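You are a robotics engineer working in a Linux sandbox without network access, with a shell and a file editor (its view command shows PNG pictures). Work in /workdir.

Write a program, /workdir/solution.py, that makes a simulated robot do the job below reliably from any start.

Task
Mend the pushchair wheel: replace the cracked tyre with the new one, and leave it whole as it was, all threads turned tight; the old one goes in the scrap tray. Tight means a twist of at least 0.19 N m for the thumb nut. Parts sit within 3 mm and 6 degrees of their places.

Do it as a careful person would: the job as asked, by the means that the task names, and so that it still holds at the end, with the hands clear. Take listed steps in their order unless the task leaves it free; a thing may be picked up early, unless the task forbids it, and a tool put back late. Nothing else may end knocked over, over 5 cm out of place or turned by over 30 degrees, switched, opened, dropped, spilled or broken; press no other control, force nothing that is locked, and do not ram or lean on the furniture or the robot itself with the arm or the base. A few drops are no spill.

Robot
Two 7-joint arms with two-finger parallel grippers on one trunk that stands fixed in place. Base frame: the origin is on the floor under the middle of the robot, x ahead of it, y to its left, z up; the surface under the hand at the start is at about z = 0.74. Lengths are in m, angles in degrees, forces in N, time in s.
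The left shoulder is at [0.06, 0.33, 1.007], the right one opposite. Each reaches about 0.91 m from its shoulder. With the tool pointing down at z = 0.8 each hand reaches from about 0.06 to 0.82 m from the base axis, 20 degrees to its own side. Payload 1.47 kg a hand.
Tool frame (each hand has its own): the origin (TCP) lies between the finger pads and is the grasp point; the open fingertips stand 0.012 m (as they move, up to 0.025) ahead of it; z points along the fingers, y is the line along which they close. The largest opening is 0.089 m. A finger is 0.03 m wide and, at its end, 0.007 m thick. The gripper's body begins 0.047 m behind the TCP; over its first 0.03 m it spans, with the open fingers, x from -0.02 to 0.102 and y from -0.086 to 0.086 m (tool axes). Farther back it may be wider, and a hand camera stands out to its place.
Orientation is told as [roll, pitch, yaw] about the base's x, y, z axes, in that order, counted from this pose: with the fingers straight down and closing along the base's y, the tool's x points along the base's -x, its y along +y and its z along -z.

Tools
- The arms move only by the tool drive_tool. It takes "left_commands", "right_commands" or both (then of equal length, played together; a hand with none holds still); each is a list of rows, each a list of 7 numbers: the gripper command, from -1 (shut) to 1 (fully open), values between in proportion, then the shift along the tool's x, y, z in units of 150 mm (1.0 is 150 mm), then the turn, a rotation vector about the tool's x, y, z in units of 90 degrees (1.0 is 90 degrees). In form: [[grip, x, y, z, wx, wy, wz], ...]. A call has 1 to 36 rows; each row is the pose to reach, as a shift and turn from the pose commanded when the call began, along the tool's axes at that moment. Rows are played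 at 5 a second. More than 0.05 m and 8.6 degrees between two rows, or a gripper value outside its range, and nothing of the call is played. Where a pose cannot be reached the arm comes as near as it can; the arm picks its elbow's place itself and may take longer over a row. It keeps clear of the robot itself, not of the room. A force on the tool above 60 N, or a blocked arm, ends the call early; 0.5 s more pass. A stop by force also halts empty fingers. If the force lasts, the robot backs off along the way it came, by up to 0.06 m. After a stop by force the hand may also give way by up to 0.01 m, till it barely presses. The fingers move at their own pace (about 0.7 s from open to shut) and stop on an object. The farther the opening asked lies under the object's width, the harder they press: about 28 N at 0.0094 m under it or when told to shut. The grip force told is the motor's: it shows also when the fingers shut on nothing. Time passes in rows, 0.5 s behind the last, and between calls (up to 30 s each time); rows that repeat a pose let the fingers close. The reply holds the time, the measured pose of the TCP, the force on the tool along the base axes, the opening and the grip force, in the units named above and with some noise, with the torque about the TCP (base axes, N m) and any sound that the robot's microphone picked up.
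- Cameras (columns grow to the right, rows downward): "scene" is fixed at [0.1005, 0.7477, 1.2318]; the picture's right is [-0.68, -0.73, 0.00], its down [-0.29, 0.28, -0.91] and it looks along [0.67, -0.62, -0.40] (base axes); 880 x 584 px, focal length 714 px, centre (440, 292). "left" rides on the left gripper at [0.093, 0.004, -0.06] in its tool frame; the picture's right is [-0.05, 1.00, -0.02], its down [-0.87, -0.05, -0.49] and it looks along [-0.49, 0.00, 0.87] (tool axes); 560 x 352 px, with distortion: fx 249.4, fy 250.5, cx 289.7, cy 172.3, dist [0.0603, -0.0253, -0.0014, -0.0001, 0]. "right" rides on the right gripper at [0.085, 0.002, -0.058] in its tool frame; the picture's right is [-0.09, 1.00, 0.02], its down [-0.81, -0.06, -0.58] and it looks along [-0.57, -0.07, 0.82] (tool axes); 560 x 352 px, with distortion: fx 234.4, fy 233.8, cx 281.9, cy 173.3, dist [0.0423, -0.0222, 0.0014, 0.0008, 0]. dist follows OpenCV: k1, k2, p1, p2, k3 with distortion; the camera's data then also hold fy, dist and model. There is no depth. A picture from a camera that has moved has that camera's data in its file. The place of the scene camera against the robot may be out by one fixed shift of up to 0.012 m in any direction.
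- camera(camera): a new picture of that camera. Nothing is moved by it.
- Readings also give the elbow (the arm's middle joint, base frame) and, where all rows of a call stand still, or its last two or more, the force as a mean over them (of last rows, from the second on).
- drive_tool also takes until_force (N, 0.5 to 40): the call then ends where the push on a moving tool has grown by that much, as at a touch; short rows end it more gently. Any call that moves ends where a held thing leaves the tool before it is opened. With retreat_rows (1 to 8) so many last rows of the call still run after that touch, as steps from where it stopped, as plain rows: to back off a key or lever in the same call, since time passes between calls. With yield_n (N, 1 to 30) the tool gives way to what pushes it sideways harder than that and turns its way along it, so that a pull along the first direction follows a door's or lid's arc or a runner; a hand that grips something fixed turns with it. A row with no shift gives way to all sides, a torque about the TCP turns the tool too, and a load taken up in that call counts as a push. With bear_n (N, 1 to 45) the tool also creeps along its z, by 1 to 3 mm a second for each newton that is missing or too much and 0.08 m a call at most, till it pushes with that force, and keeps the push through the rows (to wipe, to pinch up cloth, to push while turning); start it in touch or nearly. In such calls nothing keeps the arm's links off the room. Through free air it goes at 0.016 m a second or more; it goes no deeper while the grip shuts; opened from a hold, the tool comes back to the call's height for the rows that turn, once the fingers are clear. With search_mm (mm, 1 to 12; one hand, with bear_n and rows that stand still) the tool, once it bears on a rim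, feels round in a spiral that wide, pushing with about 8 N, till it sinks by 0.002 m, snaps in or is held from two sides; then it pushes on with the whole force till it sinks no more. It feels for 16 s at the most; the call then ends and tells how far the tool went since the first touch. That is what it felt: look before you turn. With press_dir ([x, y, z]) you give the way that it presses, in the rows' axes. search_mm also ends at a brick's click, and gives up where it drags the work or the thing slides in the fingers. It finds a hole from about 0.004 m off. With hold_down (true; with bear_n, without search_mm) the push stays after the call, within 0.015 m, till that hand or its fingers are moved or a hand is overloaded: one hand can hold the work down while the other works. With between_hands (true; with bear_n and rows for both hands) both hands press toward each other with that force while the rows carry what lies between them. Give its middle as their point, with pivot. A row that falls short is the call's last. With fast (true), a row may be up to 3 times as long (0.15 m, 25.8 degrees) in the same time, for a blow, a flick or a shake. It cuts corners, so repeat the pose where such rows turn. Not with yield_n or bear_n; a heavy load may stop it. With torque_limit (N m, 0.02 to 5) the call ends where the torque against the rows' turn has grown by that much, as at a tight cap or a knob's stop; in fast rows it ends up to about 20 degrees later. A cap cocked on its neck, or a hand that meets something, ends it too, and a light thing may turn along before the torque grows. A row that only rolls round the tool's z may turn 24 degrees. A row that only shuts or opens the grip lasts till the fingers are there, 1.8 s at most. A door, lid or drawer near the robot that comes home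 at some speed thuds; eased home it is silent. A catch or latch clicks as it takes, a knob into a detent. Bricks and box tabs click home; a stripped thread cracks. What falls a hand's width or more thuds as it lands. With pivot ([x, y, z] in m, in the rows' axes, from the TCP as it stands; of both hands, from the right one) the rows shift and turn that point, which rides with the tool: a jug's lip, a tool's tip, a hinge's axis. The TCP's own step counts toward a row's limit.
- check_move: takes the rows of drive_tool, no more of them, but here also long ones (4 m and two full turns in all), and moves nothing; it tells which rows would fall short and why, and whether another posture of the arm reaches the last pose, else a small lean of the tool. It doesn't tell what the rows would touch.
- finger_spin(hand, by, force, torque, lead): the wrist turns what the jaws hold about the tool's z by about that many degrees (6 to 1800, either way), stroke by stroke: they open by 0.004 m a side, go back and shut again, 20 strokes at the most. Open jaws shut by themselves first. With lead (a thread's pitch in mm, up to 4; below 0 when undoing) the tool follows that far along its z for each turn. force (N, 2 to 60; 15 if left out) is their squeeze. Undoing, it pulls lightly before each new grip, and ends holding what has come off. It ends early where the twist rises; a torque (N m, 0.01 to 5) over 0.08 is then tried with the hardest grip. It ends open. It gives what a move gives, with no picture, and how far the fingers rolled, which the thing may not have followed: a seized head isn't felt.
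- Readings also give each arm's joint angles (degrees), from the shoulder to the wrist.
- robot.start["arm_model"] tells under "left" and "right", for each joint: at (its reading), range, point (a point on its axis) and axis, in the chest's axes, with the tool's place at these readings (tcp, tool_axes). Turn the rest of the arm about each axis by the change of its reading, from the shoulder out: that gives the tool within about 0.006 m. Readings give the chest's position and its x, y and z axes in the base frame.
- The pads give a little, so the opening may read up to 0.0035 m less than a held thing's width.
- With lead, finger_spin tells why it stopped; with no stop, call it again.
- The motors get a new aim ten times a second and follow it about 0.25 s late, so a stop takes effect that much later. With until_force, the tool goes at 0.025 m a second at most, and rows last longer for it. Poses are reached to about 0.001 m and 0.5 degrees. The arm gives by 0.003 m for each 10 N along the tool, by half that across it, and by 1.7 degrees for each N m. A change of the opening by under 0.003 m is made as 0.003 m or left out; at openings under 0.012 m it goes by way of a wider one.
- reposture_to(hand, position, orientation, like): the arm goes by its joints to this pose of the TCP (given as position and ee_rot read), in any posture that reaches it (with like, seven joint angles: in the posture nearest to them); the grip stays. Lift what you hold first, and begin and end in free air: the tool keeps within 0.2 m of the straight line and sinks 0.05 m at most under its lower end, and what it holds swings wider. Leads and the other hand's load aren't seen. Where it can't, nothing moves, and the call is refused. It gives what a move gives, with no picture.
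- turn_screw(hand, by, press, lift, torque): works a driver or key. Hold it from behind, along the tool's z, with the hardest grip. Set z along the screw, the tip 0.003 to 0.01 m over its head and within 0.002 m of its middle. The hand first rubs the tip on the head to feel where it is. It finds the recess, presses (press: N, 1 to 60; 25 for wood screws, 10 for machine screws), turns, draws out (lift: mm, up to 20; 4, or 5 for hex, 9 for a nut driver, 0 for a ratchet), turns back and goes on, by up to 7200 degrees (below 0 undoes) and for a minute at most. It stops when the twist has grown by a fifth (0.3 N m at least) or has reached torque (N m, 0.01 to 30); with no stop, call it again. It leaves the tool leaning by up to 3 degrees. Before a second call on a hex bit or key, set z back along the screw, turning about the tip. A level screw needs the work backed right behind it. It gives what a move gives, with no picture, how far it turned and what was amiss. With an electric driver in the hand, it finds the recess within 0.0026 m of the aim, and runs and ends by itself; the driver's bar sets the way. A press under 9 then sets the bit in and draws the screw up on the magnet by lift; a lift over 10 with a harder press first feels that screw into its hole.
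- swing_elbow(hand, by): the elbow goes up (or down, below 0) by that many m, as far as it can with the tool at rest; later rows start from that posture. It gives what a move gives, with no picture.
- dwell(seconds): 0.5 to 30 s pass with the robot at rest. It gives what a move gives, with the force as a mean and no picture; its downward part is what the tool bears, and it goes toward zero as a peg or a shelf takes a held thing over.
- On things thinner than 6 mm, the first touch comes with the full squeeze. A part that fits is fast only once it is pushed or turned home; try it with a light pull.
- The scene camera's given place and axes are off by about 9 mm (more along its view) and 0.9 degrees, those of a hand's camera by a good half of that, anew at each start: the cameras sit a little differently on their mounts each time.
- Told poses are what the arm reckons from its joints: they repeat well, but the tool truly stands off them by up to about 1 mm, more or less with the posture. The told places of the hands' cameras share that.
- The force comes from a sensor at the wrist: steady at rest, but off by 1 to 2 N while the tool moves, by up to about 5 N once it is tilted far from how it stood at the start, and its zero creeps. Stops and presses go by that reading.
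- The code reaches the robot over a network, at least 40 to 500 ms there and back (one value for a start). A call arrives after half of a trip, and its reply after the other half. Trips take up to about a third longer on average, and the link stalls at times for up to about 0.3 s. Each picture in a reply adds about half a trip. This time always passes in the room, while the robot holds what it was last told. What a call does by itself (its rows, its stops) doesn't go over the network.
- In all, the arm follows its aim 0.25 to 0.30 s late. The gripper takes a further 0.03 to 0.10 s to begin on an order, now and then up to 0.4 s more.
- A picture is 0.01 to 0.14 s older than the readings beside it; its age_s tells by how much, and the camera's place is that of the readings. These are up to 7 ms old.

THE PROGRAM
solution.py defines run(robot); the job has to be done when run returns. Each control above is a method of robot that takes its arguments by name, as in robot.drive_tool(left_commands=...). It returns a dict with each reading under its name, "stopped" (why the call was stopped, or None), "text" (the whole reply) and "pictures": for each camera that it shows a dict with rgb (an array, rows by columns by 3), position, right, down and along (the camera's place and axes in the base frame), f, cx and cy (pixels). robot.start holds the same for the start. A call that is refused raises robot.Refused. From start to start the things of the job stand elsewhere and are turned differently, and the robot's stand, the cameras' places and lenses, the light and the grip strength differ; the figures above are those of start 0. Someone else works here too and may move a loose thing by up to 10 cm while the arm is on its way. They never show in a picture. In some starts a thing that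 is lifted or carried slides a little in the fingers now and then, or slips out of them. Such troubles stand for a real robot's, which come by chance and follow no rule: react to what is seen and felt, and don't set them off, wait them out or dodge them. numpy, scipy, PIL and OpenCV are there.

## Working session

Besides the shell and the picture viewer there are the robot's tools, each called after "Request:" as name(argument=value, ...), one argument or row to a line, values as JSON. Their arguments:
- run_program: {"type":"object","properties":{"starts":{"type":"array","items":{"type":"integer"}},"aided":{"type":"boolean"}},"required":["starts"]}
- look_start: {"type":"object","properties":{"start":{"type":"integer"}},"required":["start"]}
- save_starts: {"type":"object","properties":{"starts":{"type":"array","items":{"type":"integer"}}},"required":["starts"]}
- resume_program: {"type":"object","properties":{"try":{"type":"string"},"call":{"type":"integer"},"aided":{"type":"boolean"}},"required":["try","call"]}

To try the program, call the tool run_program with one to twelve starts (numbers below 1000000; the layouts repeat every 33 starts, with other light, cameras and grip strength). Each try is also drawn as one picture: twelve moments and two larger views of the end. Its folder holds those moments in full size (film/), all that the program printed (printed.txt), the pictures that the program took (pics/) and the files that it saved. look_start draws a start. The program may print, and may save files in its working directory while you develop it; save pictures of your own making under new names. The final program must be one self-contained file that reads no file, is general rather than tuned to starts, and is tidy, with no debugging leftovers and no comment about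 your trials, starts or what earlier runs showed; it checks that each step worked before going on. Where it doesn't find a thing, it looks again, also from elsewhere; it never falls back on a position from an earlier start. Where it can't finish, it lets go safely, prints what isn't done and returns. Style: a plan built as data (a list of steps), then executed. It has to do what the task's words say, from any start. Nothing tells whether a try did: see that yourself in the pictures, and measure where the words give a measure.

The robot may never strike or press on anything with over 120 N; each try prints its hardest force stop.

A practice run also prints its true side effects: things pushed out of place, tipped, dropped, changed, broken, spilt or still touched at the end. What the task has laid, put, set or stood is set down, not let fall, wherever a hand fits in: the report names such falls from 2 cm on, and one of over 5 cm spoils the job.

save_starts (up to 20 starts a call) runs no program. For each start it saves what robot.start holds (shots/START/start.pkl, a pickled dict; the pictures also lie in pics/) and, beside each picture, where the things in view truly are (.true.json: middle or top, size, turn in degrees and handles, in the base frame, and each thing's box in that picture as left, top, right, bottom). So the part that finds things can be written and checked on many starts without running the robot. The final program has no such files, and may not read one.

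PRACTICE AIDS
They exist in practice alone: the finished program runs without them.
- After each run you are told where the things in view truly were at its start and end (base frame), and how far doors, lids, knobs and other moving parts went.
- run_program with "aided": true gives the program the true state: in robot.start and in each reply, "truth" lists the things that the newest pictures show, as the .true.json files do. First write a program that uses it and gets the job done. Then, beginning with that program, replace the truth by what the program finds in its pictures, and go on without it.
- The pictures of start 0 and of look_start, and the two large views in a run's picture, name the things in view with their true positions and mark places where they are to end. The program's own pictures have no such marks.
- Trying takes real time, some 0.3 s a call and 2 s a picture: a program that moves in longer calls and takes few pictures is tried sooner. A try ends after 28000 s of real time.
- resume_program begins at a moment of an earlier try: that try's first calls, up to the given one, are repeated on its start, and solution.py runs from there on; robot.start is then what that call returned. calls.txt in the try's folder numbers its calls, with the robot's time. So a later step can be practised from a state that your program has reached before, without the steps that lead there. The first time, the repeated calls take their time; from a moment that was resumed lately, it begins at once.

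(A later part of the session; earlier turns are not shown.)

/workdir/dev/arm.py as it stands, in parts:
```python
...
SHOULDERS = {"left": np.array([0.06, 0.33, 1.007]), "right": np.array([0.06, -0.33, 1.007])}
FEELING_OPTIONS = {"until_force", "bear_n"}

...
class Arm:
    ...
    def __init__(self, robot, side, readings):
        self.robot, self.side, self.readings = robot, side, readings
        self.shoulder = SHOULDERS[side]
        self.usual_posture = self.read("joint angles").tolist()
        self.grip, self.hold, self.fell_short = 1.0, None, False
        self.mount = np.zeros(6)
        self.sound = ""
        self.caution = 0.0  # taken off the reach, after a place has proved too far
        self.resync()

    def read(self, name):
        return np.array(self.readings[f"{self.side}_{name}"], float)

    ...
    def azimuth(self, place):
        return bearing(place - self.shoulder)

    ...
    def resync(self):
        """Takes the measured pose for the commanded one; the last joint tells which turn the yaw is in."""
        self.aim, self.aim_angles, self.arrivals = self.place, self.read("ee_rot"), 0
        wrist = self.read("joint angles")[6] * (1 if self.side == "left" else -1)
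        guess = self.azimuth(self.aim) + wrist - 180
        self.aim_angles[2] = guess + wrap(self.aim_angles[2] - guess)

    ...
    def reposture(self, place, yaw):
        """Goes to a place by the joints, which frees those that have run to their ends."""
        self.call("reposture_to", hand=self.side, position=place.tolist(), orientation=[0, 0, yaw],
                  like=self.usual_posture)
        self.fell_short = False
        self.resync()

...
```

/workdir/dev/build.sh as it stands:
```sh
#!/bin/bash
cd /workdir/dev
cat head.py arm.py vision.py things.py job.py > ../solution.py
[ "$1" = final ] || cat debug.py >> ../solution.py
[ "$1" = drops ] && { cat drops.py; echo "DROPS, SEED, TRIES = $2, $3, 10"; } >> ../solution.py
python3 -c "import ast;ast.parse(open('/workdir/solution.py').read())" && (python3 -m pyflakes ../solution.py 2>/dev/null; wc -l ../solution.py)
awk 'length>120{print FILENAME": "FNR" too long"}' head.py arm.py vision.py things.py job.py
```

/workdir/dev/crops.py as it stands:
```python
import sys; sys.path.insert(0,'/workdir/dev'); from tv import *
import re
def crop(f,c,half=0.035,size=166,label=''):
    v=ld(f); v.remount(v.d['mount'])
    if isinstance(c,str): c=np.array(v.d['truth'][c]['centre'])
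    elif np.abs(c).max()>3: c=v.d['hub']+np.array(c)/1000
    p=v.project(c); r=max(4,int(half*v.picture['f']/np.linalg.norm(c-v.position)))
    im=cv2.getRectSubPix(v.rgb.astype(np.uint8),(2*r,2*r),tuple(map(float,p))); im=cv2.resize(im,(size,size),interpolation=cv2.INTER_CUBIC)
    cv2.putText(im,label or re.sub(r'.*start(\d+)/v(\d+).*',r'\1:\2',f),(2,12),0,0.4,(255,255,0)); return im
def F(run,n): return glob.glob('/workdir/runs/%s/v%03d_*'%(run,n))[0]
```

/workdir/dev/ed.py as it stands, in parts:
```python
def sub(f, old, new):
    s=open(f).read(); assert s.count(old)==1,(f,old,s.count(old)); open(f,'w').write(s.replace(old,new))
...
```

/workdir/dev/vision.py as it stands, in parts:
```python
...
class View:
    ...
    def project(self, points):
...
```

Request:
run_program(
  starts=[62,63,64,65,66,67,68,69,70,71,72,73],
  aided=true,
)

```text
start 62: the program ran to its end; ended at 911 s after 307 calls; force stops 0; side effects: none; picture: runs/029_start62/film.png
truly, at the start (base frame, m): inner rim middle [0.616, -0.144, 0.788], turned -87.0 degrees; new tyre middle [0.624, -0.414, 0.754], turned -41.0 degrees; outer rim middle [0.616, -0.144, 0.815], turned -87.0 degrees; hub cap middle [0.616, -0.144, 0.852], turned -87.0 degrees; cracked tyre middle [0.616, -0.144, 0.798], turned -87.0 degrees; scrap top [0.578, 0.06, 0.743], turned -107.0 degrees; scrap tray middle [0.578, 0.06, 0.753], turned -107.0 degrees
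truly, at the end (base frame, m): inner rim middle [0.616, -0.144, 0.788], turned -89.0 degrees; new tyre middle [0.615, -0.144, 0.798], turned -16.0 degrees; outer rim middle [0.616, -0.144, 0.815], turned -88.0 degrees; hub cap middle [0.616, -0.144, 0.852], turned -87.0 degrees; cracked tyre middle [0.578, 0.061, 0.758], turned -40.0 degrees; scrap top [0.578, 0.06, 0.743], turned -107.0 degrees
The wheel is mended, and the cracked tyre lies in the scrap tray.

start 63: the program ran to its end; ended at 1020 s after 320 calls; force stops 0; side effects: none; picture: runs/029_start63/film.png
truly, at the start (base frame, m): new tyre middle [0.642, -0.486, 0.763], turned -96.0 degrees; outer rim middle [0.679, -0.168, 0.824], turned -96.0 degrees; hub cap middle [0.679, -0.168, 0.861], turned -96.0 degrees; cracked tyre middle [0.679, -0.168, 0.807], turned -96.0 degrees; scrap top [0.663, 0.004, 0.752], turned -65.0 degrees
truly, at the end (base frame, m): new tyre middle [0.679, -0.168, 0.807], turned -68.0 degrees; outer rim middle [0.679, -0.168, 0.824], turned -96.0 degrees; hub cap middle [0.679, -0.168, 0.861], turned -93.0 degrees; cracked tyre middle [0.666, 0.003, 0.767], turned -4.0 degrees; scrap top [0.663, 0.004, 0.752], turned -65.0 degrees
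Trying to fit the spacer: the spacer is no longer where it was
The wheel is mended, and the cracked tyre lies in the scrap tray.

start 64: the program ran to its end; ended at 1020 s after 303 calls; force stops 0; side effects: none; picture: runs/029_start64/film.png
truly, at the start (base frame, m): new tyre middle [0.535, 0.273, 0.764], turned 131.0 degrees; outer rim middle [0.63, 0.131, 0.825], turned -90.0 degrees; hub cap middle [0.63, 0.131, 0.862], turned -90.0 degrees; cracked tyre middle [0.63, 0.131, 0.808], turned -90.0 degrees; scrap top [0.584, -0.053, 0.753], turned -101.0 degrees; scrap tray middle [0.584, -0.053, 0.763], turned -101.0 degrees
truly, at the end (base frame, m): new tyre middle [0.63, 0.132, 0.808], turned 170.0 degrees; outer rim middle [0.63, 0.131, 0.825], turned -90.0 degrees; hub cap middle [0.63, 0.131, 0.862], turned -90.0 degrees; cracked tyre middle [0.586, -0.055, 0.768], turned -108.0 degrees; scrap top [0.584, -0.053, 0.753], turned -101.0 degrees
The wheel is mended, and the cracked tyre lies in the scrap tray.

start 65: the program ran to its end; ended at 905 s after 341 calls; force stops 0; side effects: none; picture: runs/029_start65/film.png
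truly, at the start (base frame, m): new tyre middle [0.658, 0.445, 0.75], turned 48.0 degrees; outer rim middle [0.676, 0.166, 0.811], turned -85.0 degrees; hub cap middle [0.676, 0.166, 0.848], turned -85.0 degrees; cracked tyre middle [0.676, 0.166, 0.794], turned -85.0 degrees; scrap top [0.738, -0.103, 0.739], turned -85.0 degrees
truly, at the end (base frame, m): new tyre middle [0.676, 0.166, 0.794], turned 21.0 degrees; outer rim middle [0.676, 0.166, 0.811], turned -84.0 degrees; hub cap middle [0.676, 0.166, 0.848], turned -86.0 degrees; cracked tyre middle [0.741, -0.105, 0.754], turned -54.0 degrees; scrap top [0.738, -0.103, 0.739], turned -85.0 degrees
The wheel is mended, and the cracked tyre lies in the scrap tray.

start 66: the program ran to its end; ended at 887 s after 304 calls; force stops 0; side effects: none; picture: runs/029_start66/film.png
truly, at the start (base frame, m): new tyre middle [0.57, 0.428, 0.755], turned 1.0 degrees; outer rim middle [0.648, 0.264, 0.816], turned -79.0 degrees; hub cap middle [0.648, 0.264, 0.853], turned -79.0 degrees; cracked tyre middle [0.648, 0.264, 0.799], turned -79.0 degrees; scrap top [0.689, 0.015, 0.744], turned -80.0 degrees; scrap tray middle [0.689, 0.015, 0.754], turned -80.0 degrees
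truly, at the end (base frame, m): new tyre middle [0.648, 0.264, 0.799], turned 33.0 degrees; outer rim middle [0.647, 0.264, 0.816], turned -78.0 degrees; hub cap middle [0.648, 0.264, 0.853], turned -80.0 degrees; cracked tyre middle [0.691, 0.014, 0.759], turned -39.0 degrees; scrap top [0.689, 0.015, 0.744], turned -80.0 degrees
The wheel is mended, and the cracked tyre lies in the scrap tray.

start 67: the program ran to its end; ended at 907 s after 333 calls; force stops 0; side effects: none; picture: runs/029_start67/film.png
truly, at the start (base frame, m): new tyre middle [0.775, 0.555, 0.745], turned -38.0 degrees; outer rim middle [0.621, 0.285, 0.806], turned -81.0 degrees; hub cap middle [0.621, 0.285, 0.843], turned -81.0 degrees; cracked tyre middle [0.621, 0.285, 0.789], turned -81.0 degrees; scrap top [0.603, 0.082, 0.734], turned -72.0 degrees; scrap tray middle [0.603, 0.082, 0.744], turned -72.0 degrees
truly, at the end (base frame, m): new tyre middle [0.621, 0.286, 0.789], turned -52.0 degrees; outer rim middle [0.621, 0.285, 0.806], turned -80.0 degrees; hub cap middle [0.621, 0.285, 0.843], turned -80.0 degrees; cracked tyre middle [0.605, 0.08, 0.749], turned -101.0 degrees; scrap top [0.603, 0.082, 0.734], turned -72.0 degrees
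Trying to take the spacer off: the left arm did not arrive: stopped in row 7 (left hand): the held thing left the tool; the commanded pose is now the measured one
Trying to take the outer rim off: the left arm did not arrive: stopped in row 7 (left hand): the held thing left the tool; the commanded pose is now the measured one
The wheel is mended, and the cracked tyre lies in the scrap tray.

start 68: the program ran to its end; ended at 864 s after 298 calls; force stops 0; side effects: none; picture: runs/029_start68/film.png
truly, at the start (base frame, m): new tyre middle [0.684, -0.318, 0.747], turned -88.0 degrees; outer rim middle [0.649, -0.092, 0.808], turned -84.0 degrees; hub cap middle [0.649, -0.092, 0.845], turned -84.0 degrees; cracked tyre middle [0.649, -0.092, 0.791], turned -84.0 degrees; scrap top [0.645, 0.093, 0.736], turned -113.0 degrees
truly, at the end (base frame, m): new tyre middle [0.649, -0.093, 0.791], turned -67.0 degrees; outer rim middle [0.649, -0.092, 0.808], turned -86.0 degrees; hub cap middle [0.649, -0.092, 0.845], turned -85.0 degrees; cracked tyre middle [0.648, 0.091, 0.751], turned -41.0 degrees; scrap top [0.645, 0.093, 0.736], turned -113.0 degrees
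Trying to unscrew the thumb nut: the thumb nut has slipped out of the fingers
The wheel is mended, and the cracked tyre lies in the scrap tray.

start 69: the program ran to its end; ended at 980 s after 316 calls; force stops 0; side effects: none; picture: runs/029_start69/film.png
truly, at the start (base frame, m): inner rim middle [0.646, 0.207, 0.786], turned -78.0 degrees; new tyre middle [0.699, -0.06, 0.752], turned 0.0 degrees; outer rim middle [0.646, 0.207, 0.813], turned -78.0 degrees; hub cap middle [0.646, 0.207, 0.85], turned -78.0 degrees; cracked tyre middle [0.646, 0.207, 0.796], turned -78.0 degrees; scrap top [0.609, 0.429, 0.741], turned -92.0 degrees
truly, at the end (base frame, m): inner rim middle [0.646, 0.208, 0.786], turned -75.0 degrees; new tyre middle [0.645, 0.208, 0.796], turned 33.0 degrees; outer rim middle [0.646, 0.207, 0.813], turned -79.0 degrees; hub cap middle [0.646, 0.207, 0.85], turned -79.0 degrees; cracked tyre middle [0.611, 0.427, 0.756], turned 4.0 degrees
The wheel is mended, and the cracked tyre lies in the scrap tray.

start 70: the program ran to its end; ended at 977 s after 343 calls; force stops 0; side effects: none; picture: runs/029_start70/film.png
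truly, at the start (base frame, m): new tyre middle [0.702, 0.347, 0.752], turned 78.0 degrees; outer rim middle [0.64, 0.12, 0.813], turned -93.0 degrees; hub cap middle [0.64, 0.12, 0.85], turned -93.0 degrees; cracked tyre middle [0.64, 0.12, 0.796], turned -93.0 degrees; scrap top [0.75, -0.126, 0.741], turned -127.0 degrees
truly, at the end (base frame, m): new tyre middle [0.64, 0.12, 0.796], turned 55.0 degrees; outer rim middle [0.64, 0.12, 0.813], turned -92.0 degrees; hub cap middle [0.64, 0.12, 0.85], turned -93.0 degrees; cracked tyre middle [0.752, -0.123, 0.756], turned 70.0 degrees; scrap top [0.75, -0.126, 0.741], turned -127.0 degrees
The wheel is mended, and the cracked tyre lies in the scrap tray.

start 71: the program ran to its end; ended at 942 s after 312 calls; force stops 0; side effects: none; picture: runs/029_start71/film.png
truly, at the start (base frame, m): new tyre middle [0.572, -0.378, 0.763], turned -40.0 degrees; outer rim middle [0.635, -0.107, 0.824], turned -85.0 degrees; hub cap middle [0.635, -0.107, 0.861], turned -85.0 degrees; cracked tyre middle [0.635, -0.107, 0.807], turned -85.0 degrees; scrap top [0.532, 0.101, 0.752], turned -71.0 degrees; scrap tray middle [0.532, 0.101, 0.762], turned -71.0 degrees
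truly, at the end (base frame, m): new tyre middle [0.634, -0.107, 0.807], turned 36.0 degrees; outer rim middle [0.635, -0.107, 0.824], turned -86.0 degrees; hub cap middle [0.635, -0.107, 0.861], turned -84.0 degrees; cracked tyre middle [0.535, 0.099, 0.767], turned 16.0 degrees; scrap top [0.532, 0.101, 0.752], turned -71.0 degrees
Trying to fit the thumb nut and turn it tight: the thumb nut is no longer where it was
The wheel is mended, and the cracked tyre lies in the scrap tray.

start 72: the program ran to its end; ended at 965 s after 299 calls; force stops 0; side effects: none; picture: runs/029_start72/film.png
truly, at the start (base frame, m): new tyre middle [0.686, 0.392, 0.751], turned 28.0 degrees; outer rim middle [0.71, 0.136, 0.812], turned -82.0 degrees; hub cap middle [0.71, 0.136, 0.849], turned -82.0 degrees; cracked tyre middle [0.71, 0.136, 0.795], turned -82.0 degrees; scrap top [0.655, -0.113, 0.74], turned -111.0 degrees
truly, at the end (base frame, m): new tyre middle [0.71, 0.136, 0.795], turned -5.0 degrees; outer rim middle [0.71, 0.136, 0.812], turned -82.0 degrees; hub cap middle [0.71, 0.136, 0.849], turned -84.0 degrees; cracked tyre middle [0.654, -0.111, 0.755], turned -11.0 degrees; scrap top [0.655, -0.113, 0.74], turned -111.0 degrees
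The wheel is mended, and the cracked tyre lies in the scrap tray.

start 73: the program ran to its end; ended at 975 s after 343 calls; force stops 0; side effects: none; picture: runs/029_start73/film.png
truly, at the start (base frame, m): new tyre middle [0.612, 0.177, 0.752], turned 160.0 degrees; outer rim middle [0.61, 0.028, 0.813], turned -92.0 degrees; hub cap middle [0.61, 0.028, 0.85], turned -92.0 degrees; cracked tyre middle [0.61, 0.028, 0.796], turned -92.0 degrees; scrap top [0.529, -0.159, 0.741], turned -80.0 degrees; scrap tray middle [0.529, -0.159, 0.751], turned -80.0 degrees
truly, at the end (base frame, m): new tyre middle [0.61, 0.029, 0.796], turned 148.0 degrees; outer rim middle [0.61, 0.028, 0.813], turned -93.0 degrees; hub cap middle [0.61, 0.028, 0.85], turned -99.0 degrees; cracked tyre middle [0.53, -0.16, 0.756], turned -59.0 degrees; scrap top [0.529, -0.159, 0.741], turned -80.0 degrees
Trying to fit the hub cap and press it home: the hub cap is no longer where it was
Trying to fit the hub cap and press it home: the hub cap sat askew in the fingers
The wheel is mended, and the cracked tyre lies in the scrap tray.
```

```bash
cd /workdir/dev && cat ../runs/02[2-9]_*/log.txt | grep -o "heard: [a-z ,]*" | sort | uniq -c; grep -h "finger_spin" ../runs/029_start64/log.txt | cut -c1-250; ./ctx 029_start73 "sat askew" 12 3; python3 - <<'E'
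from crops import *
best=None
for f in glob.glob('/workdir/runs/029_*/v0[0-1]*.pkl'):
    v=ld(f); t=v.d['truth'].get('wheel leaflet')
    if t and 'wheel leaflet' in v.d['now']:
        c=np.array(t['centre']); p=v.project(c)
        if 60<p[0]<500 and 50<p[1]<300:
            d=np.linalg.norm(c-v.position)
            if not best or d<best[0]: best=(d,f)
print(best)
if best: Image.fromarray(crop(best[1],'wheel leaflet',0.16,600)).save('/tmp/m.png')
E
```

```text
     68 heard: pop
     36 heard: snap
     32 heard: thud
[ 165] finger_spin [] ['fingers rolled: -360.0', 'strokes: 4'] p [ -0.    0.5 130.4] yaw -79 F [-0.1  0.3 -0.2] gap 44.0
[ 230] finger_spin [] ['fingers rolled: -760.0', 'strokes: 5'] p [ -0.    0.1 133.7] yaw -79 F [-0.2  0.  -0.1] gap 42.0
[ 295] finger_spin [] ['fingers rolled: -740.0', 'strokes: 5'] p [  0.1   0.3 136.6] yaw -38 F [-0.2  0.1 -0.2] gap 42.0
[ 369] finger_spin [] ['fingers rolled: -598.0', 'strokes: 6'] p [  0.3   0.7 139.5] yaw -19 F [-0.2  0.   0.1] gap 42.8
[ 379] finger_spin [] ['fingers rolled: 150.0', 'strokes: 2'] p [ -0.    0.5 137. ] yaw -142 F [-0.3  0.3  0.1] gap 44.4
[ 404] finger_spin [] ['fingers rolled: -440.0', 'strokes: 3', 'stopped: it has come off its thread and is still held'] p [ -0.9   0.7 143.5] yaw -292 F [-0.1 -0.4 -0.6] gap 29.2
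[ 847] finger_spin [] ['fingers rolled: 1200.0', 'strokes: 7'] p [ -1.    0.4 132.3] yaw -79 F [ 0.  -0.3  0. ] gap 44.0
[ 909] finger_spin [] ['fingers rolled: 900.0', 'strokes: 6'] p [ -0.    0.  129.4] yaw -380 F [-0.2  0.   0.3] gap 42.0
[ 934] finger_spin [] ['fingers rolled: 84.0', 'strokes: 3', 'stopped: the twist at the wrist rose to the torque asked for'] p [  0.4   0.5 128.8] yaw -380 F [ 0.1 -0.4  0.4] gap 42.0
[ 948] finger_spin [] ['fingers rolled: 1.0', 'strokes: 2', 'stopped: the twist at the wrist rose to the torque asked for'] p [ -0.2  -0.1 129. ] yaw -301 F [-0.1 -0.2  0.2] gap 42.0
[ 881] v083 hold hub cap True 1.00/1.00 [-5.2 0.1 34. ] lean [ 0.4 -40.8] gap 39.9 err [ 0.7 0.2 -0.5] tilt 0 yaw -79.0
[ 881] roomiest hub cap [ -7.7 -15.4 129.2] [ 8.7 37.5 -68.4]
[ 881] v084 hold hub cap True 1.00/1.00 [-5.1 0.2 34.1] lean [ 0.5 -40.6] gap 39.9 err [ 0.7 0.1 -0.5] tilt 0 yaw -79.0
[ 881] roomiest hub cap [-69. 147.9 29.2] [ 0.5 40.6 -149. ]
[ 889] v085 hold hub cap True 0.98/0.98 [-5.1 0.1 34.1] lean [ 0.3 -40.5] gap 39.9 err [-0.1 0.7 -1.8] tilt 40 yaw -28.0
[ 895] feel False rel [ 0.3 0.1 -0.6] h 86.5 F [-0.3 -0.4 -0.1] gap 39.9
[ 896] v086 hold hub cap True 0.95/0.95 [-5. 0.1 34.2] lean [ 0.3 -40.8] gap 39.9 err [-0.9 0.6 -2.2] tilt 40 yaw -28.0
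[ 903] feel True rel [ 0.1 0.6 24.3] h 28.4 F [-0.6 0. 0.6] gap 39.9
[ 914] v087 spot_standing hub cap True 0.96 [-51.1 152.7 -0.1] lean 0.0 err [ 0.5 0.7 -1.1] tilt 0 yaw -21.0 
[ 914] v087 tell_ends hub cap True 0.96 [-51.1 152.7 -0.1] lean 0.0 err [ 0.5 0.7 -1.1] tilt 0 yaw -21.0 
[ 914] TROUBLE the hub cap sat askew in the fingers ['press_cap', 'mount', 'put_on', 'require_straight']
(np.float64(0.33020691997594476), '/workdir/runs/029_start73/v004_calibrate.pkl')
```

View /workdir/runs/029_start73/film.png

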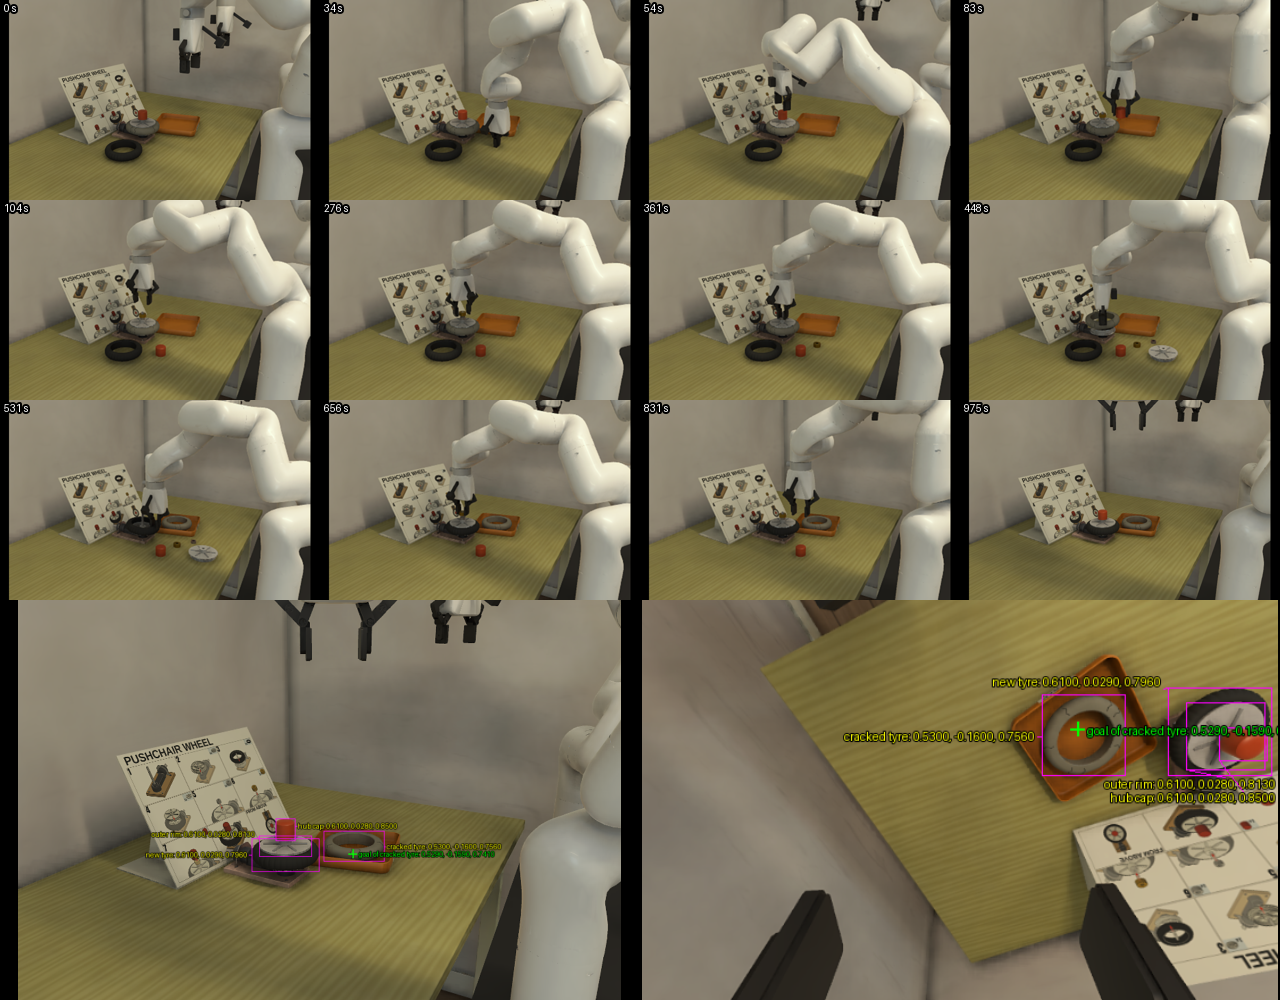

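View /tmp/m.png

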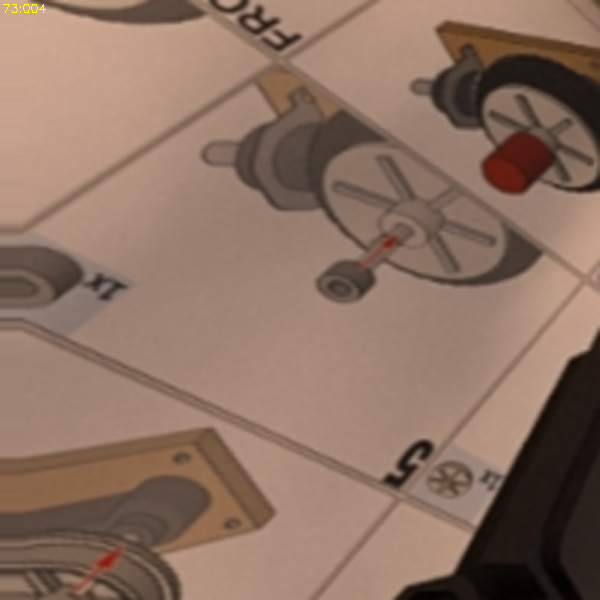

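```bash
cd /workdir/dev && python3 - <<'E'
from ed import *
sub('arm.py','''        self.usual_posture = self.read("joint angles").tolist()
''','''        self.wrist_sense = 1 if side == "left" else -1
''')
sub('arm.py','''        wrist = self.read("joint angles")[6] * (1 if self.side == "left" else -1)
        guess = self.azimuth(self.aim) + wrist - 180
''','''        guess = self.azimuth(self.aim) + self.wrist_sense * self.read("joint angles")[6] - 180
''')
sub('arm.py','like=self.usual_posture)','like=[*ELBOW_UP, self.wrist_sense * (yaw - self.azimuth(place) + 180)])')
sub('arm.py','''FEELING_OPTIONS =''','''ELBOW_UP = (0, -25, 0, 95, 0, 110)  # the first six joints, with the hand pointing down before the shoulder
FEELING_OPTIONS =''')
E
./build.sh final; rm -rf bak5; mkdir bak5; cp head.py arm.py vision.py things.py job.py debug.py bak5/
```

```text
1501 ../solution.py
```

Request:
run_program(
  starts=[74,75,76,77,78,79,80,81,82,83,84,85],
)

```text
start 74: the program ran to its end; ended at 879 s after 298 calls; force stops 0; side effects: none; picture: runs/030_start74/film.png
truly, at the start (base frame, m): new tyre middle [0.522, -0.279, 0.758], turned 1.0 degrees; outer rim middle [0.652, -0.102, 0.819], turned -91.0 degrees; hub cap middle [0.652, -0.102, 0.856], turned -91.0 degrees; cracked tyre middle [0.652, -0.102, 0.802], turned -91.0 degrees; scrap top [0.588, 0.209, 0.747], turned -107.0 degrees; scrap tray middle [0.588, 0.209, 0.757], turned -107.0 degrees
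truly, at the end (base frame, m): new tyre middle [0.651, -0.101, 0.802], turned 65.0 degrees; outer rim middle [0.651, -0.101, 0.819], turned -93.0 degrees; hub cap middle [0.652, -0.102, 0.856], turned -92.0 degrees; cracked tyre middle [0.589, 0.208, 0.762], turned -48.0 degrees; scrap top [0.589, 0.209, 0.747], turned -107.0 degrees
The wheel is mended, and the cracked tyre lies in the scrap tray.

start 75: the program ran to its end; ended at 880 s after 297 calls; force stops 0; side effects: wr tyre old was dropped, not set down; picture: runs/030_start75/film.png
truly, at the start (base frame, m): new tyre middle [0.597, 0.356, 0.752], turned -148.0 degrees; outer rim middle [0.622, 0.228, 0.813], turned -85.0 degrees; hub cap middle [0.622, 0.228, 0.85], turned -85.0 degrees; cracked tyre middle [0.622, 0.228, 0.796], turned -85.0 degrees; scrap top [0.688, -0.066, 0.741], turned -98.0 degrees
truly, at the end (base frame, m): new tyre middle [0.622, 0.228, 0.796], turned -131.0 degrees; outer rim middle [0.622, 0.228, 0.813], turned -83.0 degrees; hub cap middle [0.622, 0.228, 0.85], turned -84.0 degrees; cracked tyre middle [0.711, -0.061, 0.756], turned -49.0 degrees; scrap top [0.686, -0.064, 0.741], turned -98.0 degrees
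Trying to put the cracked tyre in the scrap tray: the left arm did not arrive: stopped in row 5 (left hand): the held thing left the tool; the commanded pose is now the measured one
The wheel is mended, and the cracked tyre lies in the scrap tray.

start 76: the program ran to its end; ended at 854 s after 301 calls; force stops 0; side effects: none; picture: runs/030_start76/film.png
truly, at the start (base frame, m): inner rim middle [0.636, 0.375, 0.779], turned -75.0 degrees; new tyre middle [0.611, 0.549, 0.745], turned 24.0 degrees; outer rim middle [0.636, 0.375, 0.806], turned -75.0 degrees; hub cap middle [0.636, 0.375, 0.843], turned -75.0 degrees; cracked tyre middle [0.636, 0.375, 0.789], turned -75.0 degrees; scrap top [0.707, 0.134, 0.734], turned -112.0 degrees; scrap tray middle [0.707, 0.134, 0.744], turned -112.0 degrees
truly, at the end (base frame, m): inner rim middle [0.636, 0.375, 0.779], turned -76.0 degrees; new tyre middle [0.636, 0.375, 0.789], turned 5.0 degrees; outer rim middle [0.636, 0.375, 0.806], turned -75.0 degrees; hub cap middle [0.636, 0.375, 0.843], turned -74.0 degrees; cracked tyre middle [0.708, 0.135, 0.749], turned -8.0 degrees; scrap top [0.707, 0.134, 0.734], turned -112.0 degrees
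The wheel is mended, and the cracked tyre lies in the scrap tray.

start 77: the program ran to its end; ended at 924 s after 305 calls; force stops 0; side effects: none; picture: runs/030_start77/film.png
truly, at the start (base frame, m): new tyre middle [0.658, -0.128, 0.756], turned 109.0 degrees; outer rim middle [0.643, 0.123, 0.817], turned -85.0 degrees; hub cap middle [0.643, 0.123, 0.854], turned -85.0 degrees; cracked tyre middle [0.643, 0.123, 0.8], turned -85.0 degrees; scrap top [0.637, 0.331, 0.745], turned -57.0 degrees
truly, at the end (base frame, m): new tyre middle [0.643, 0.124, 0.8], turned 156.0 degrees; outer rim middle [0.643, 0.123, 0.817], turned -85.0 degrees; hub cap middle [0.643, 0.123, 0.854], turned -85.0 degrees; cracked tyre middle [0.637, 0.33, 0.76], turned -17.0 degrees
The wheel is mended, and the cracked tyre lies in the scrap tray.

start 78: the program ran to its end; ended at 885 s after 300 calls; force stops 0; side effects: none; picture: runs/030_start78/film.png
truly, at the start (base frame, m): new tyre middle [0.62, -0.285, 0.752], turned -26.0 degrees; outer rim middle [0.649, -0.078, 0.813], turned -96.0 degrees; hub cap middle [0.649, -0.078, 0.85], turned -96.0 degrees; cracked tyre middle [0.649, -0.078, 0.796], turned -96.0 degrees; scrap top [0.677, 0.082, 0.741], turned -97.0 degrees
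truly, at the end (base frame, m): new tyre middle [0.649, -0.078, 0.796], turned -8.0 degrees; outer rim middle [0.65, -0.078, 0.813], turned -99.0 degrees; hub cap middle [0.649, -0.078, 0.85], turned -96.0 degrees; cracked tyre middle [0.677, 0.083, 0.756], turned -84.0 degrees; scrap top [0.677, 0.082, 0.741], turned -97.0 degrees
The wheel is mended, and the cracked tyre lies in the scrap tray.

start 79: the program ran to its end; ended at 1492 s after 517 calls; force stops 0; side effects: none; picture: runs/030_start79/film.png
truly, at the start (base frame, m): new tyre middle [0.498, 0.35, 0.762], turned 165.0 degrees; outer rim middle [0.662, 0.171, 0.823], turned -83.0 degrees; hub cap middle [0.662, 0.171, 0.86], turned -83.0 degrees; cracked tyre middle [0.662, 0.171, 0.806], turned -83.0 degrees; scrap top [0.734, -0.083, 0.751], turned -100.0 degrees
truly, at the end (base frame, m): inner rim middle [0.662, 0.171, 0.796], turned -84.0 degrees; new tyre middle [0.663, 0.171, 0.806], turned -161.0 degrees; outer rim middle [0.662, 0.171, 0.823], turned -83.0 degrees; axle spacer middle [0.662, 0.171, 0.844], turned -84.0 degrees; thumb nut middle [0.662, 0.171, 0.856], turned -60.0 degrees; hub cap middle [0.485, 0.278, 0.765], turned -108.0 degrees; cracked tyre middle [0.736, -0.083, 0.766], turned 71.0 degrees; scrap top [0.735, -0.083, 0.751], turned -100.0 degrees
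Trying to fit the hub cap and press it home: the hub cap did not slide on
Trying to fit the hub cap and press it home: the hub cap did not slide on
Trying to fit the hub cap and press it home: the hub cap did not slide on
Trying to fit the hub cap and press it home: the hub cap did not slide on
Trying to fit the hub cap and press it home: the hub cap did not slide on
Trying to fit the hub cap and press it home: the hub cap did not slide on
Trying to fit the hub cap and press it home: the hub cap did not slide on
Trying to fit the hub cap and press it home: the hub cap did not slide on
Trying to fit the hub cap and press it home: the hub cap did not slide on
Trying to fit the hub cap and press it home: the hub cap did not slide on
Trying to put down what is held: the hub cap met something on its way down
Trying to put down what is held: the hub cap met something on its way down
Trying to put down what is held: the hub cap met something on its way down
Trying to put down what is held: the hub cap met something on its way down
Trying to put down what is held: the hub cap met something on its way down
Not done: fit the hub cap and press it home; take the hands clear

start 80: the program ran to its end; ended at 969 s after 319 calls; force stops 0; side effects: none; picture: runs/030_start80/film.png
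truly, at the start (base frame, m): inner rim middle [0.644, 0.162, 0.798], turned -81.0 degrees; new tyre middle [0.554, 0.37, 0.764], turned -75.0 degrees; outer rim middle [0.644, 0.162, 0.825], turned -81.0 degrees; hub cap middle [0.644, 0.162, 0.862], turned -81.0 degrees; cracked tyre middle [0.644, 0.162, 0.808], turned -81.0 degrees; scrap top [0.63, -0.107, 0.753], turned -70.0 degrees; scrap tray middle [0.63, -0.107, 0.763], turned -70.0 degrees
truly, at the end (base frame, m): inner rim middle [0.644, 0.162, 0.798], turned -81.0 degrees; new tyre middle [0.644, 0.162, 0.808], turned -46.0 degrees; outer rim middle [0.644, 0.162, 0.825], turned -80.0 degrees; hub cap middle [0.644, 0.162, 0.862], turned -82.0 degrees; cracked tyre middle [0.632, -0.108, 0.768], turned -93.0 degrees; scrap top [0.63, -0.107, 0.753], turned -70.0 degrees
Trying to take the outer rim off: the left arm did not arrive: stopped in row 6 (left hand): the held thing left the tool; the commanded pose is now the measured one
The wheel is mended, and the cracked tyre lies in the scrap tray.

start 81: the program ran to its end; ended at 925 s after 306 calls; force stops 0; side effects: none; picture: runs/030_start81/film.png
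truly, at the start (base frame, m): new tyre middle [0.592, 0.326, 0.762], turned -85.0 degrees; outer rim middle [0.644, 0.146, 0.823], turned -85.0 degrees; hub cap middle [0.644, 0.146, 0.86], turned -85.0 degrees; cracked tyre middle [0.644, 0.146, 0.806], turned -85.0 degrees; scrap top [0.636, -0.054, 0.751], turned -111.0 degrees; scrap tray middle [0.636, -0.054, 0.761], turned -111.0 degrees
truly, at the end (base frame, m): new tyre middle [0.644, 0.147, 0.806], turned -51.0 degrees; outer rim middle [0.644, 0.146, 0.823], turned -84.0 degrees; hub cap middle [0.644, 0.146, 0.86], turned -87.0 degrees; cracked tyre middle [0.636, -0.053, 0.766], turned -10.0 degrees; scrap top [0.636, -0.054, 0.751], turned -111.0 degrees
The wheel is mended, and the cracked tyre lies in the scrap tray.

start 82: the program ran to its end; ended at 922 s after 310 calls; force stops 0; side effects: none; picture: runs/030_start82/film.png
truly, at the start (base frame, m): new tyre middle [0.655, -0.006, 0.751], turned -115.0 degrees; outer rim middle [0.625, 0.243, 0.812], turned -81.0 degrees; hub cap middle [0.625, 0.243, 0.849], turned -81.0 degrees; cracked tyre middle [0.625, 0.243, 0.795], turned -81.0 degrees; scrap top [0.603, 0.462, 0.74], turned -85.0 degrees; scrap tray middle [0.603, 0.462, 0.75], turned -85.0 degrees
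truly, at the end (base frame, m): new tyre middle [0.625, 0.242, 0.795], turned -87.0 degrees; outer rim middle [0.625, 0.243, 0.812], turned -80.0 degrees; hub cap middle [0.625, 0.243, 0.849], turned -78.0 degrees; cracked tyre middle [0.602, 0.461, 0.755], turned -100.0 degrees; scrap top [0.603, 0.462, 0.74], turned -85.0 degrees
The wheel is mended, and the cracked tyre lies in the scrap tray.

start 83: the program ran to its end; ended at 1018 s after 320 calls; force stops 0; side effects: none; picture: runs/030_start83/film.png
truly, at the start (base frame, m): new tyre middle [0.637, 0.371, 0.76], turned -25.0 degrees; outer rim middle [0.635, 0.159, 0.821], turned -92.0 degrees; hub cap middle [0.635, 0.159, 0.858], turned -92.0 degrees; cracked tyre middle [0.635, 0.159, 0.804], turned -92.0 degrees; scrap top [0.649, -0.067, 0.749], turned -73.0 degrees
truly, at the end (base frame, m): new tyre middle [0.634, 0.159, 0.804], turned -47.0 degrees; outer rim middle [0.635, 0.159, 0.821], turned -91.0 degrees; hub cap middle [0.635, 0.159, 0.858], turned -89.0 degrees; cracked tyre middle [0.651, -0.069, 0.764], turned -41.0 degrees; scrap top [0.649, -0.067, 0.749], turned -73.0 degrees
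Trying to fit the spacer: the left arm did not arrive: stopped in row 7 (left hand): the held thing left the tool; the commanded pose is now the measured one
The wheel is mended, and the cracked tyre lies in the scrap tray.

start 84: the program ran to its end; ended at 891 s after 300 calls; force stops 0; side effects: none; picture: runs/030_start84/film.png
truly, at the start (base frame, m): new tyre middle [0.57, 0.314, 0.755], turned 42.0 degrees; outer rim middle [0.618, 0.084, 0.816], turned -89.0 degrees; hub cap middle [0.618, 0.084, 0.853], turned -89.0 degrees; cracked tyre middle [0.618, 0.084, 0.799], turned -89.0 degrees; scrap top [0.635, -0.138, 0.744], turned -89.0 degrees; scrap tray middle [0.635, -0.138, 0.754], turned -89.0 degrees
truly, at the end (base frame, m): new tyre middle [0.619, 0.085, 0.799], turned 71.0 degrees; outer rim middle [0.619, 0.085, 0.816], turned -89.0 degrees; hub cap middle [0.618, 0.084, 0.853], turned -88.0 degrees; cracked tyre middle [0.636, -0.14, 0.759], turned -56.0 degrees; scrap top [0.635, -0.138, 0.744], turned -89.0 degrees
The wheel is mended, and the cracked tyre lies in the scrap tray.

start 85: the program ran to its end; ended at 917 s after 308 calls; force stops 0; side effects: none; picture: runs/030_start85/film.png
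truly, at the start (base frame, m): new tyre middle [0.631, 0.311, 0.751], turned -100.0 degrees; outer rim middle [0.658, 0.159, 0.812], turned -77.0 degrees; hub cap middle [0.658, 0.159, 0.849], turned -77.0 degrees; cracked tyre middle [0.658, 0.159, 0.795], turned -77.0 degrees; scrap top [0.681, -0.082, 0.74], turned -64.0 degrees
truly, at the end (base frame, m): new tyre middle [0.658, 0.158, 0.795], turned -115.0 degrees; outer rim middle [0.658, 0.158, 0.812], turned -78.0 degrees; hub cap middle [0.658, 0.159, 0.849], turned -84.0 degrees; cracked tyre middle [0.681, -0.081, 0.755], turned -6.0 degrees; scrap top [0.681, -0.082, 0.74], turned -64.0 degrees
Trying to take the spacer off: the left arm did not arrive: stopped in row 7 (left hand): the held thing left the tool; the commanded pose is now the measured one
The wheel is mended, and the cracked tyre lies in the scrap tray.
```

```bash
cd /workdir/runs && ls 030_start79/pics | grep png | wc -l; ls 030_start79/pics | sed -n '150,175p' | tr '\n' ' '; grep -n "finger_spin" 030_start79/calls.txt | tail -2; sed -n '268,305p' 030_start79/calls.txt | cut -c1-200; grep -n -B8 -A2 "left the tool" 030_start75/calls.txt | cut -c1-200
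```

```text
129
280_left.png 288_left.json 288_left.png 290_left.json 290_left.png 294_left.json 294_left.png 296_left.json 296_left.png 299_left.json 299_left.png 301_left.json 301_left.png 306_left.json 306_left.png 312_left.json 312_left.png 314_left.json 314_left.png 319_left.json 319_left.png 321_left.json 321_left.png 325_left.json 325_left.png 328_left.json 309:309 972.0 s finger_spin
312:312 985.8 s finger_spin
268 750.5 s drive_tool
269 751.5 s drive_tool
270 751.9 s camera
271 753.2 s drive_tool
272 758.9 s drive_tool
273 760.4 s drive_tool
274 762.1 s drive_tool
275 763.8 s drive_tool
276 764.1 s camera
277 766.8 s drive_tool
278 767.1 s camera
279 773.0 s drive_tool
280 775.3 s drive_tool
281 782.0 s drive_tool
282 783.1 s drive_tool
283 783.4 s camera
284 786.1 s drive_tool
285 786.5 s camera
286 788.5 s drive_tool
287 792.6 s drive_tool
288 792.9 s camera
289 798.3 s drive_tool
290 800.9 s drive_tool
291 801.3 s camera
292 802.5 s drive_tool
293 804.8 s drive_tool
294 805.9 s drive_tool
295 806.3 s camera
296 807.6 s drive_tool
297 811.3 s drive_tool
298 812.6 s drive_tool
299 813.9 s drive_tool
300 815.6 s drive_tool
301 815.9 s camera
302 818.1 s drive_tool
303 883.4 s finger_spin
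304 883.8 s camera
305 885.1 s drive_tool
```

```bash
cd /workdir/runs && ls 030_start79/pics/*.png | sed 's/.*\///' | sed -n '78,100p' | tr '\n' ' '; python3 - <<'E'
import glob,cv2,numpy as np
fs=sorted(glob.glob('/workdir/runs/030_start79/pics/3*.png'))
fs=[f for f in fs if int(f.split('/')[-1][:3])>=312][:12]
ims=[]
for f in fs:
    im=cv2.imread(f)[150:352,170:410].copy(); im=cv2.resize(im,None,fx=1.25,fy=1.25); cv2.putText(im,f.split('/')[-1][:3],(4,16),0,0.5,(0,255,255)); ims.append(im)
cv2.imwrite('/tmp/m.png',np.vstack([np.hstack(ims[i:i+4]) for i in (0,4,8)]))
E
```

```text
294_left.png 296_left.png 299_left.png 301_left.png 306_left.png 312_left.png 314_left.png 319_left.png 321_left.png 325_left.png 328_left.png 332_left.png 338_left.png 342_left.png 346_left.png 349_left.png 357_left.png 361_left.png 363_left.png 366_left.png 368_left.png 372_left.png 380_left.png 
```

View /tmp/m.png

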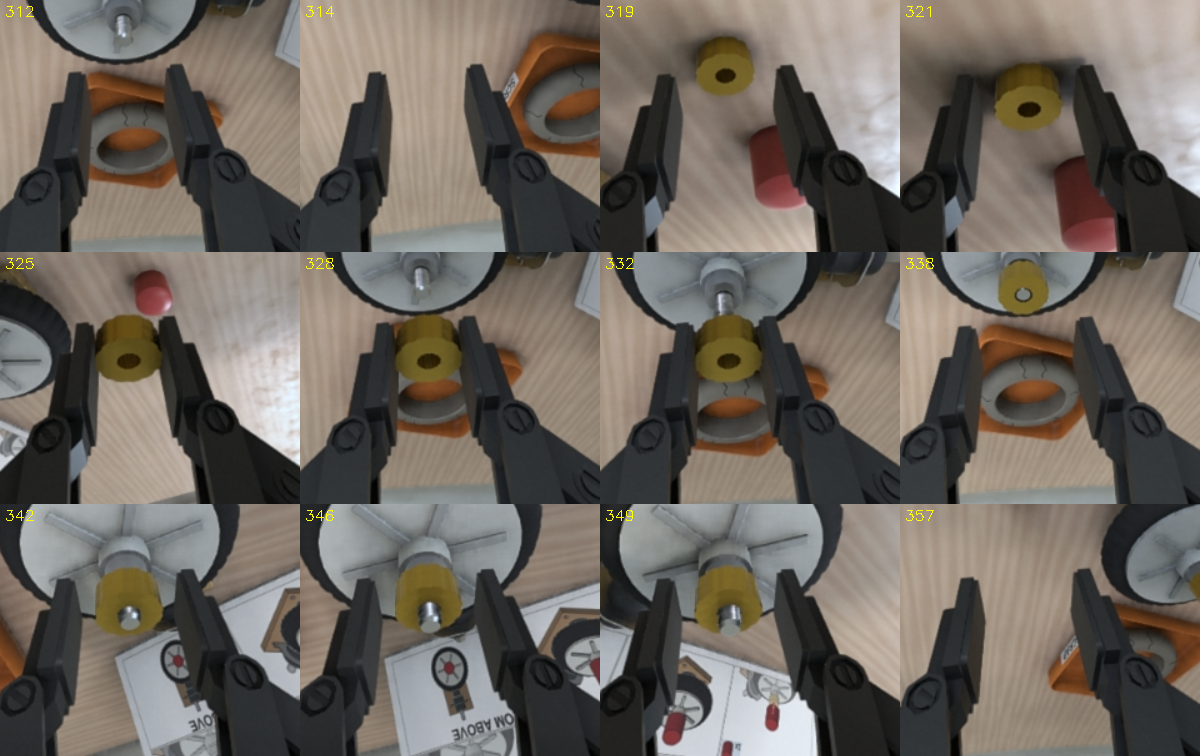

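```bash
cd /workdir/runs && python3 - <<'E'
import glob,cv2,numpy as np
fs=sorted(glob.glob('/workdir/runs/030_start79/pics/*.png'))
fs=[f for f in fs if int(f.split('/')[-1][:3])>=361]; fs=fs[:7]+fs[-1:]
ims=[]
for f in fs:
    im=cv2.imread(f)[130:352,170:410].copy(); im=cv2.resize(im,None,fx=1.25,fy=1.25); cv2.putText(im,f.split('/')[-1][:3],(4,16),0,0.5,(0,255,255)); ims.append(im)
cv2.imwrite('/tmp/m.png',np.vstack([np.hstack(ims[i:i+4]) for i in (0,4)]))
E
cat 030_start79/pics/366_left.json
```

```text
{"position": [0.4548, 0.2753, 0.9914], "right": [0.8462, 0.527, 0.0784], "down": [0.3955, -0.7198, 0.5704], "along": [0.3571, -0.4517, -0.8176], "f": 212.9, "cx": 277.1, "cy": 172.5, "fy": 212.8, "dist": [0.1, -0.0012, 0.0006, 0.0005, 0], "model": "radial", "age_s": 0.045}
```

View /tmp/m.png

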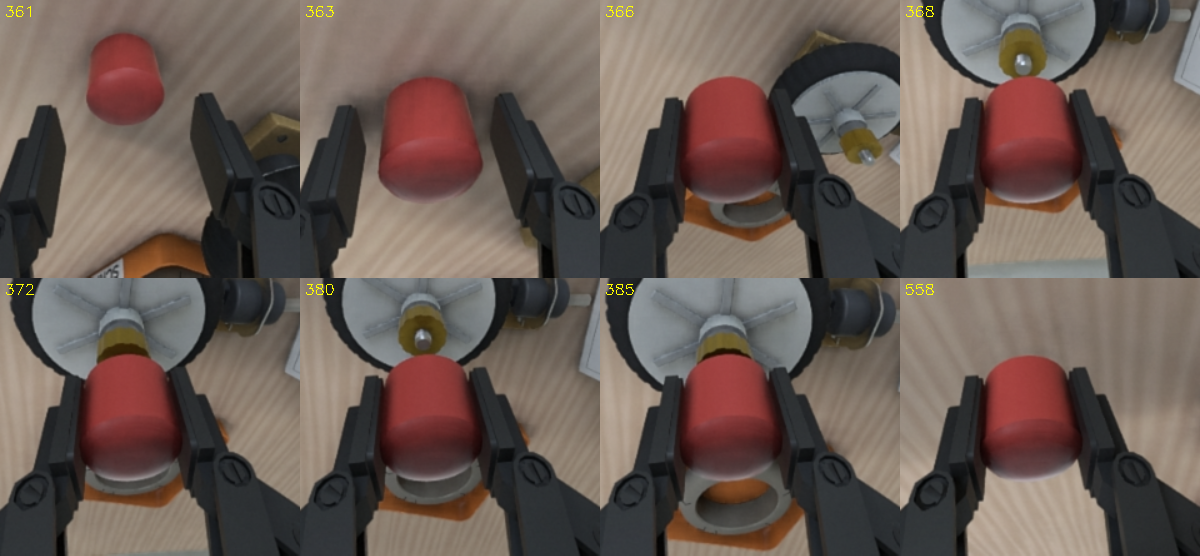

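```bash
cd /workdir/dev && ./build.sh; sed -n '313,350p' ../runs/030_start79/calls.txt | tr '\n' ';'
```

```text
1579 ../solution.py
313 987.3 s drive_tool;314 988.5 s swing_elbow;315 993.6 s drive_tool;316 996.7 s drive_tool;317 997.2 s camera;318 999.8 s drive_tool;319 1005.8 s drive_tool;320 1006.9 s drive_tool;321 1007.2 s camera;322 1010.8 s drive_tool;323 1011.2 s camera;324 1013.4 s drive_tool;325 1017.5 s drive_tool;326 1017.9 s camera;327 1020.9 s drive_tool;328 1021.2 s camera;329 1022.6 s drive_tool;330 1024.8 s drive_tool;331 1025.9 s drive_tool;332 1026.3 s camera;333 1027.9 s drive_tool;334 1031.5 s drive_tool;335 1040.5 s drive_tool;336 1043.8 s drive_tool;337 1045.5 s drive_tool;338 1046.6 s drive_tool;339 1048.7 s drive_tool;340 1049.1 s camera;341 1050.3 s drive_tool;342 1053.0 s drive_tool;343 1054.1 s drive_tool;344 1054.5 s camera;345 1055.8 s drive_tool;346 1058.1 s drive_tool;347 1069.0 s drive_tool;348 1072.3 s drive_tool;349 1074.0 s drive_tool;350 1075.1 s drive_tool;
```

Request:
run_program(
  starts=[79,75],
  aided=true,
)

```text
start 79: the program ran to its end; ended at 1079 s after 345 calls; force stops 0; side effects: none; picture: runs/031_start79/film.png
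truly, at the start (base frame, m): new tyre middle [0.498, 0.35, 0.762], turned 165.0 degrees; outer rim middle [0.662, 0.171, 0.823], turned -83.0 degrees; hub cap middle [0.662, 0.171, 0.86], turned -83.0 degrees; cracked tyre middle [0.662, 0.171, 0.806], turned -83.0 degrees; scrap top [0.734, -0.083, 0.751], turned -100.0 degrees
truly, at the end (base frame, m): new tyre middle [0.662, 0.171, 0.806], turned -161.0 degrees; outer rim middle [0.662, 0.171, 0.823], turned -84.0 degrees; hub cap middle [0.662, 0.171, 0.86], turned -83.0 degrees; cracked tyre middle [0.735, -0.083, 0.766], turned 88.0 degrees; scrap top [0.735, -0.084, 0.751], turned -100.0 degrees
The wheel is mended, and the cracked tyre lies in the scrap tray.

start 75: the program ran to its end; ended at 964 s after 350 calls; force stops 0; side effects: none; picture: runs/031_start75/film.png
truly, at the start (base frame, m): new tyre middle [0.597, 0.356, 0.752], turned -148.0 degrees; outer rim middle [0.622, 0.228, 0.813], turned -85.0 degrees; hub cap middle [0.622, 0.228, 0.85], turned -85.0 degrees; cracked tyre middle [0.622, 0.228, 0.796], turned -85.0 degrees; scrap top [0.688, -0.066, 0.741], turned -98.0 degrees
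truly, at the end (base frame, m): new tyre middle [0.622, 0.228, 0.796], turned -131.0 degrees; outer rim middle [0.622, 0.228, 0.813], turned -85.0 degrees; hub cap middle [0.622, 0.228, 0.85], turned -48.0 degrees; cracked tyre middle [0.687, -0.068, 0.756], turned -46.0 degrees; scrap top [0.688, -0.066, 0.741], turned -98.0 degrees
Trying to pull the hub cap off: the left arm did not arrive: stopped in row 1 (left hand): the held thing left the tool; the commanded pose is now the measured one
Trying to fit the hub cap and press it home: the hub cap sat askew in the fingers
The wheel is mended, and the cracked tyre lies in the scrap tray.
```

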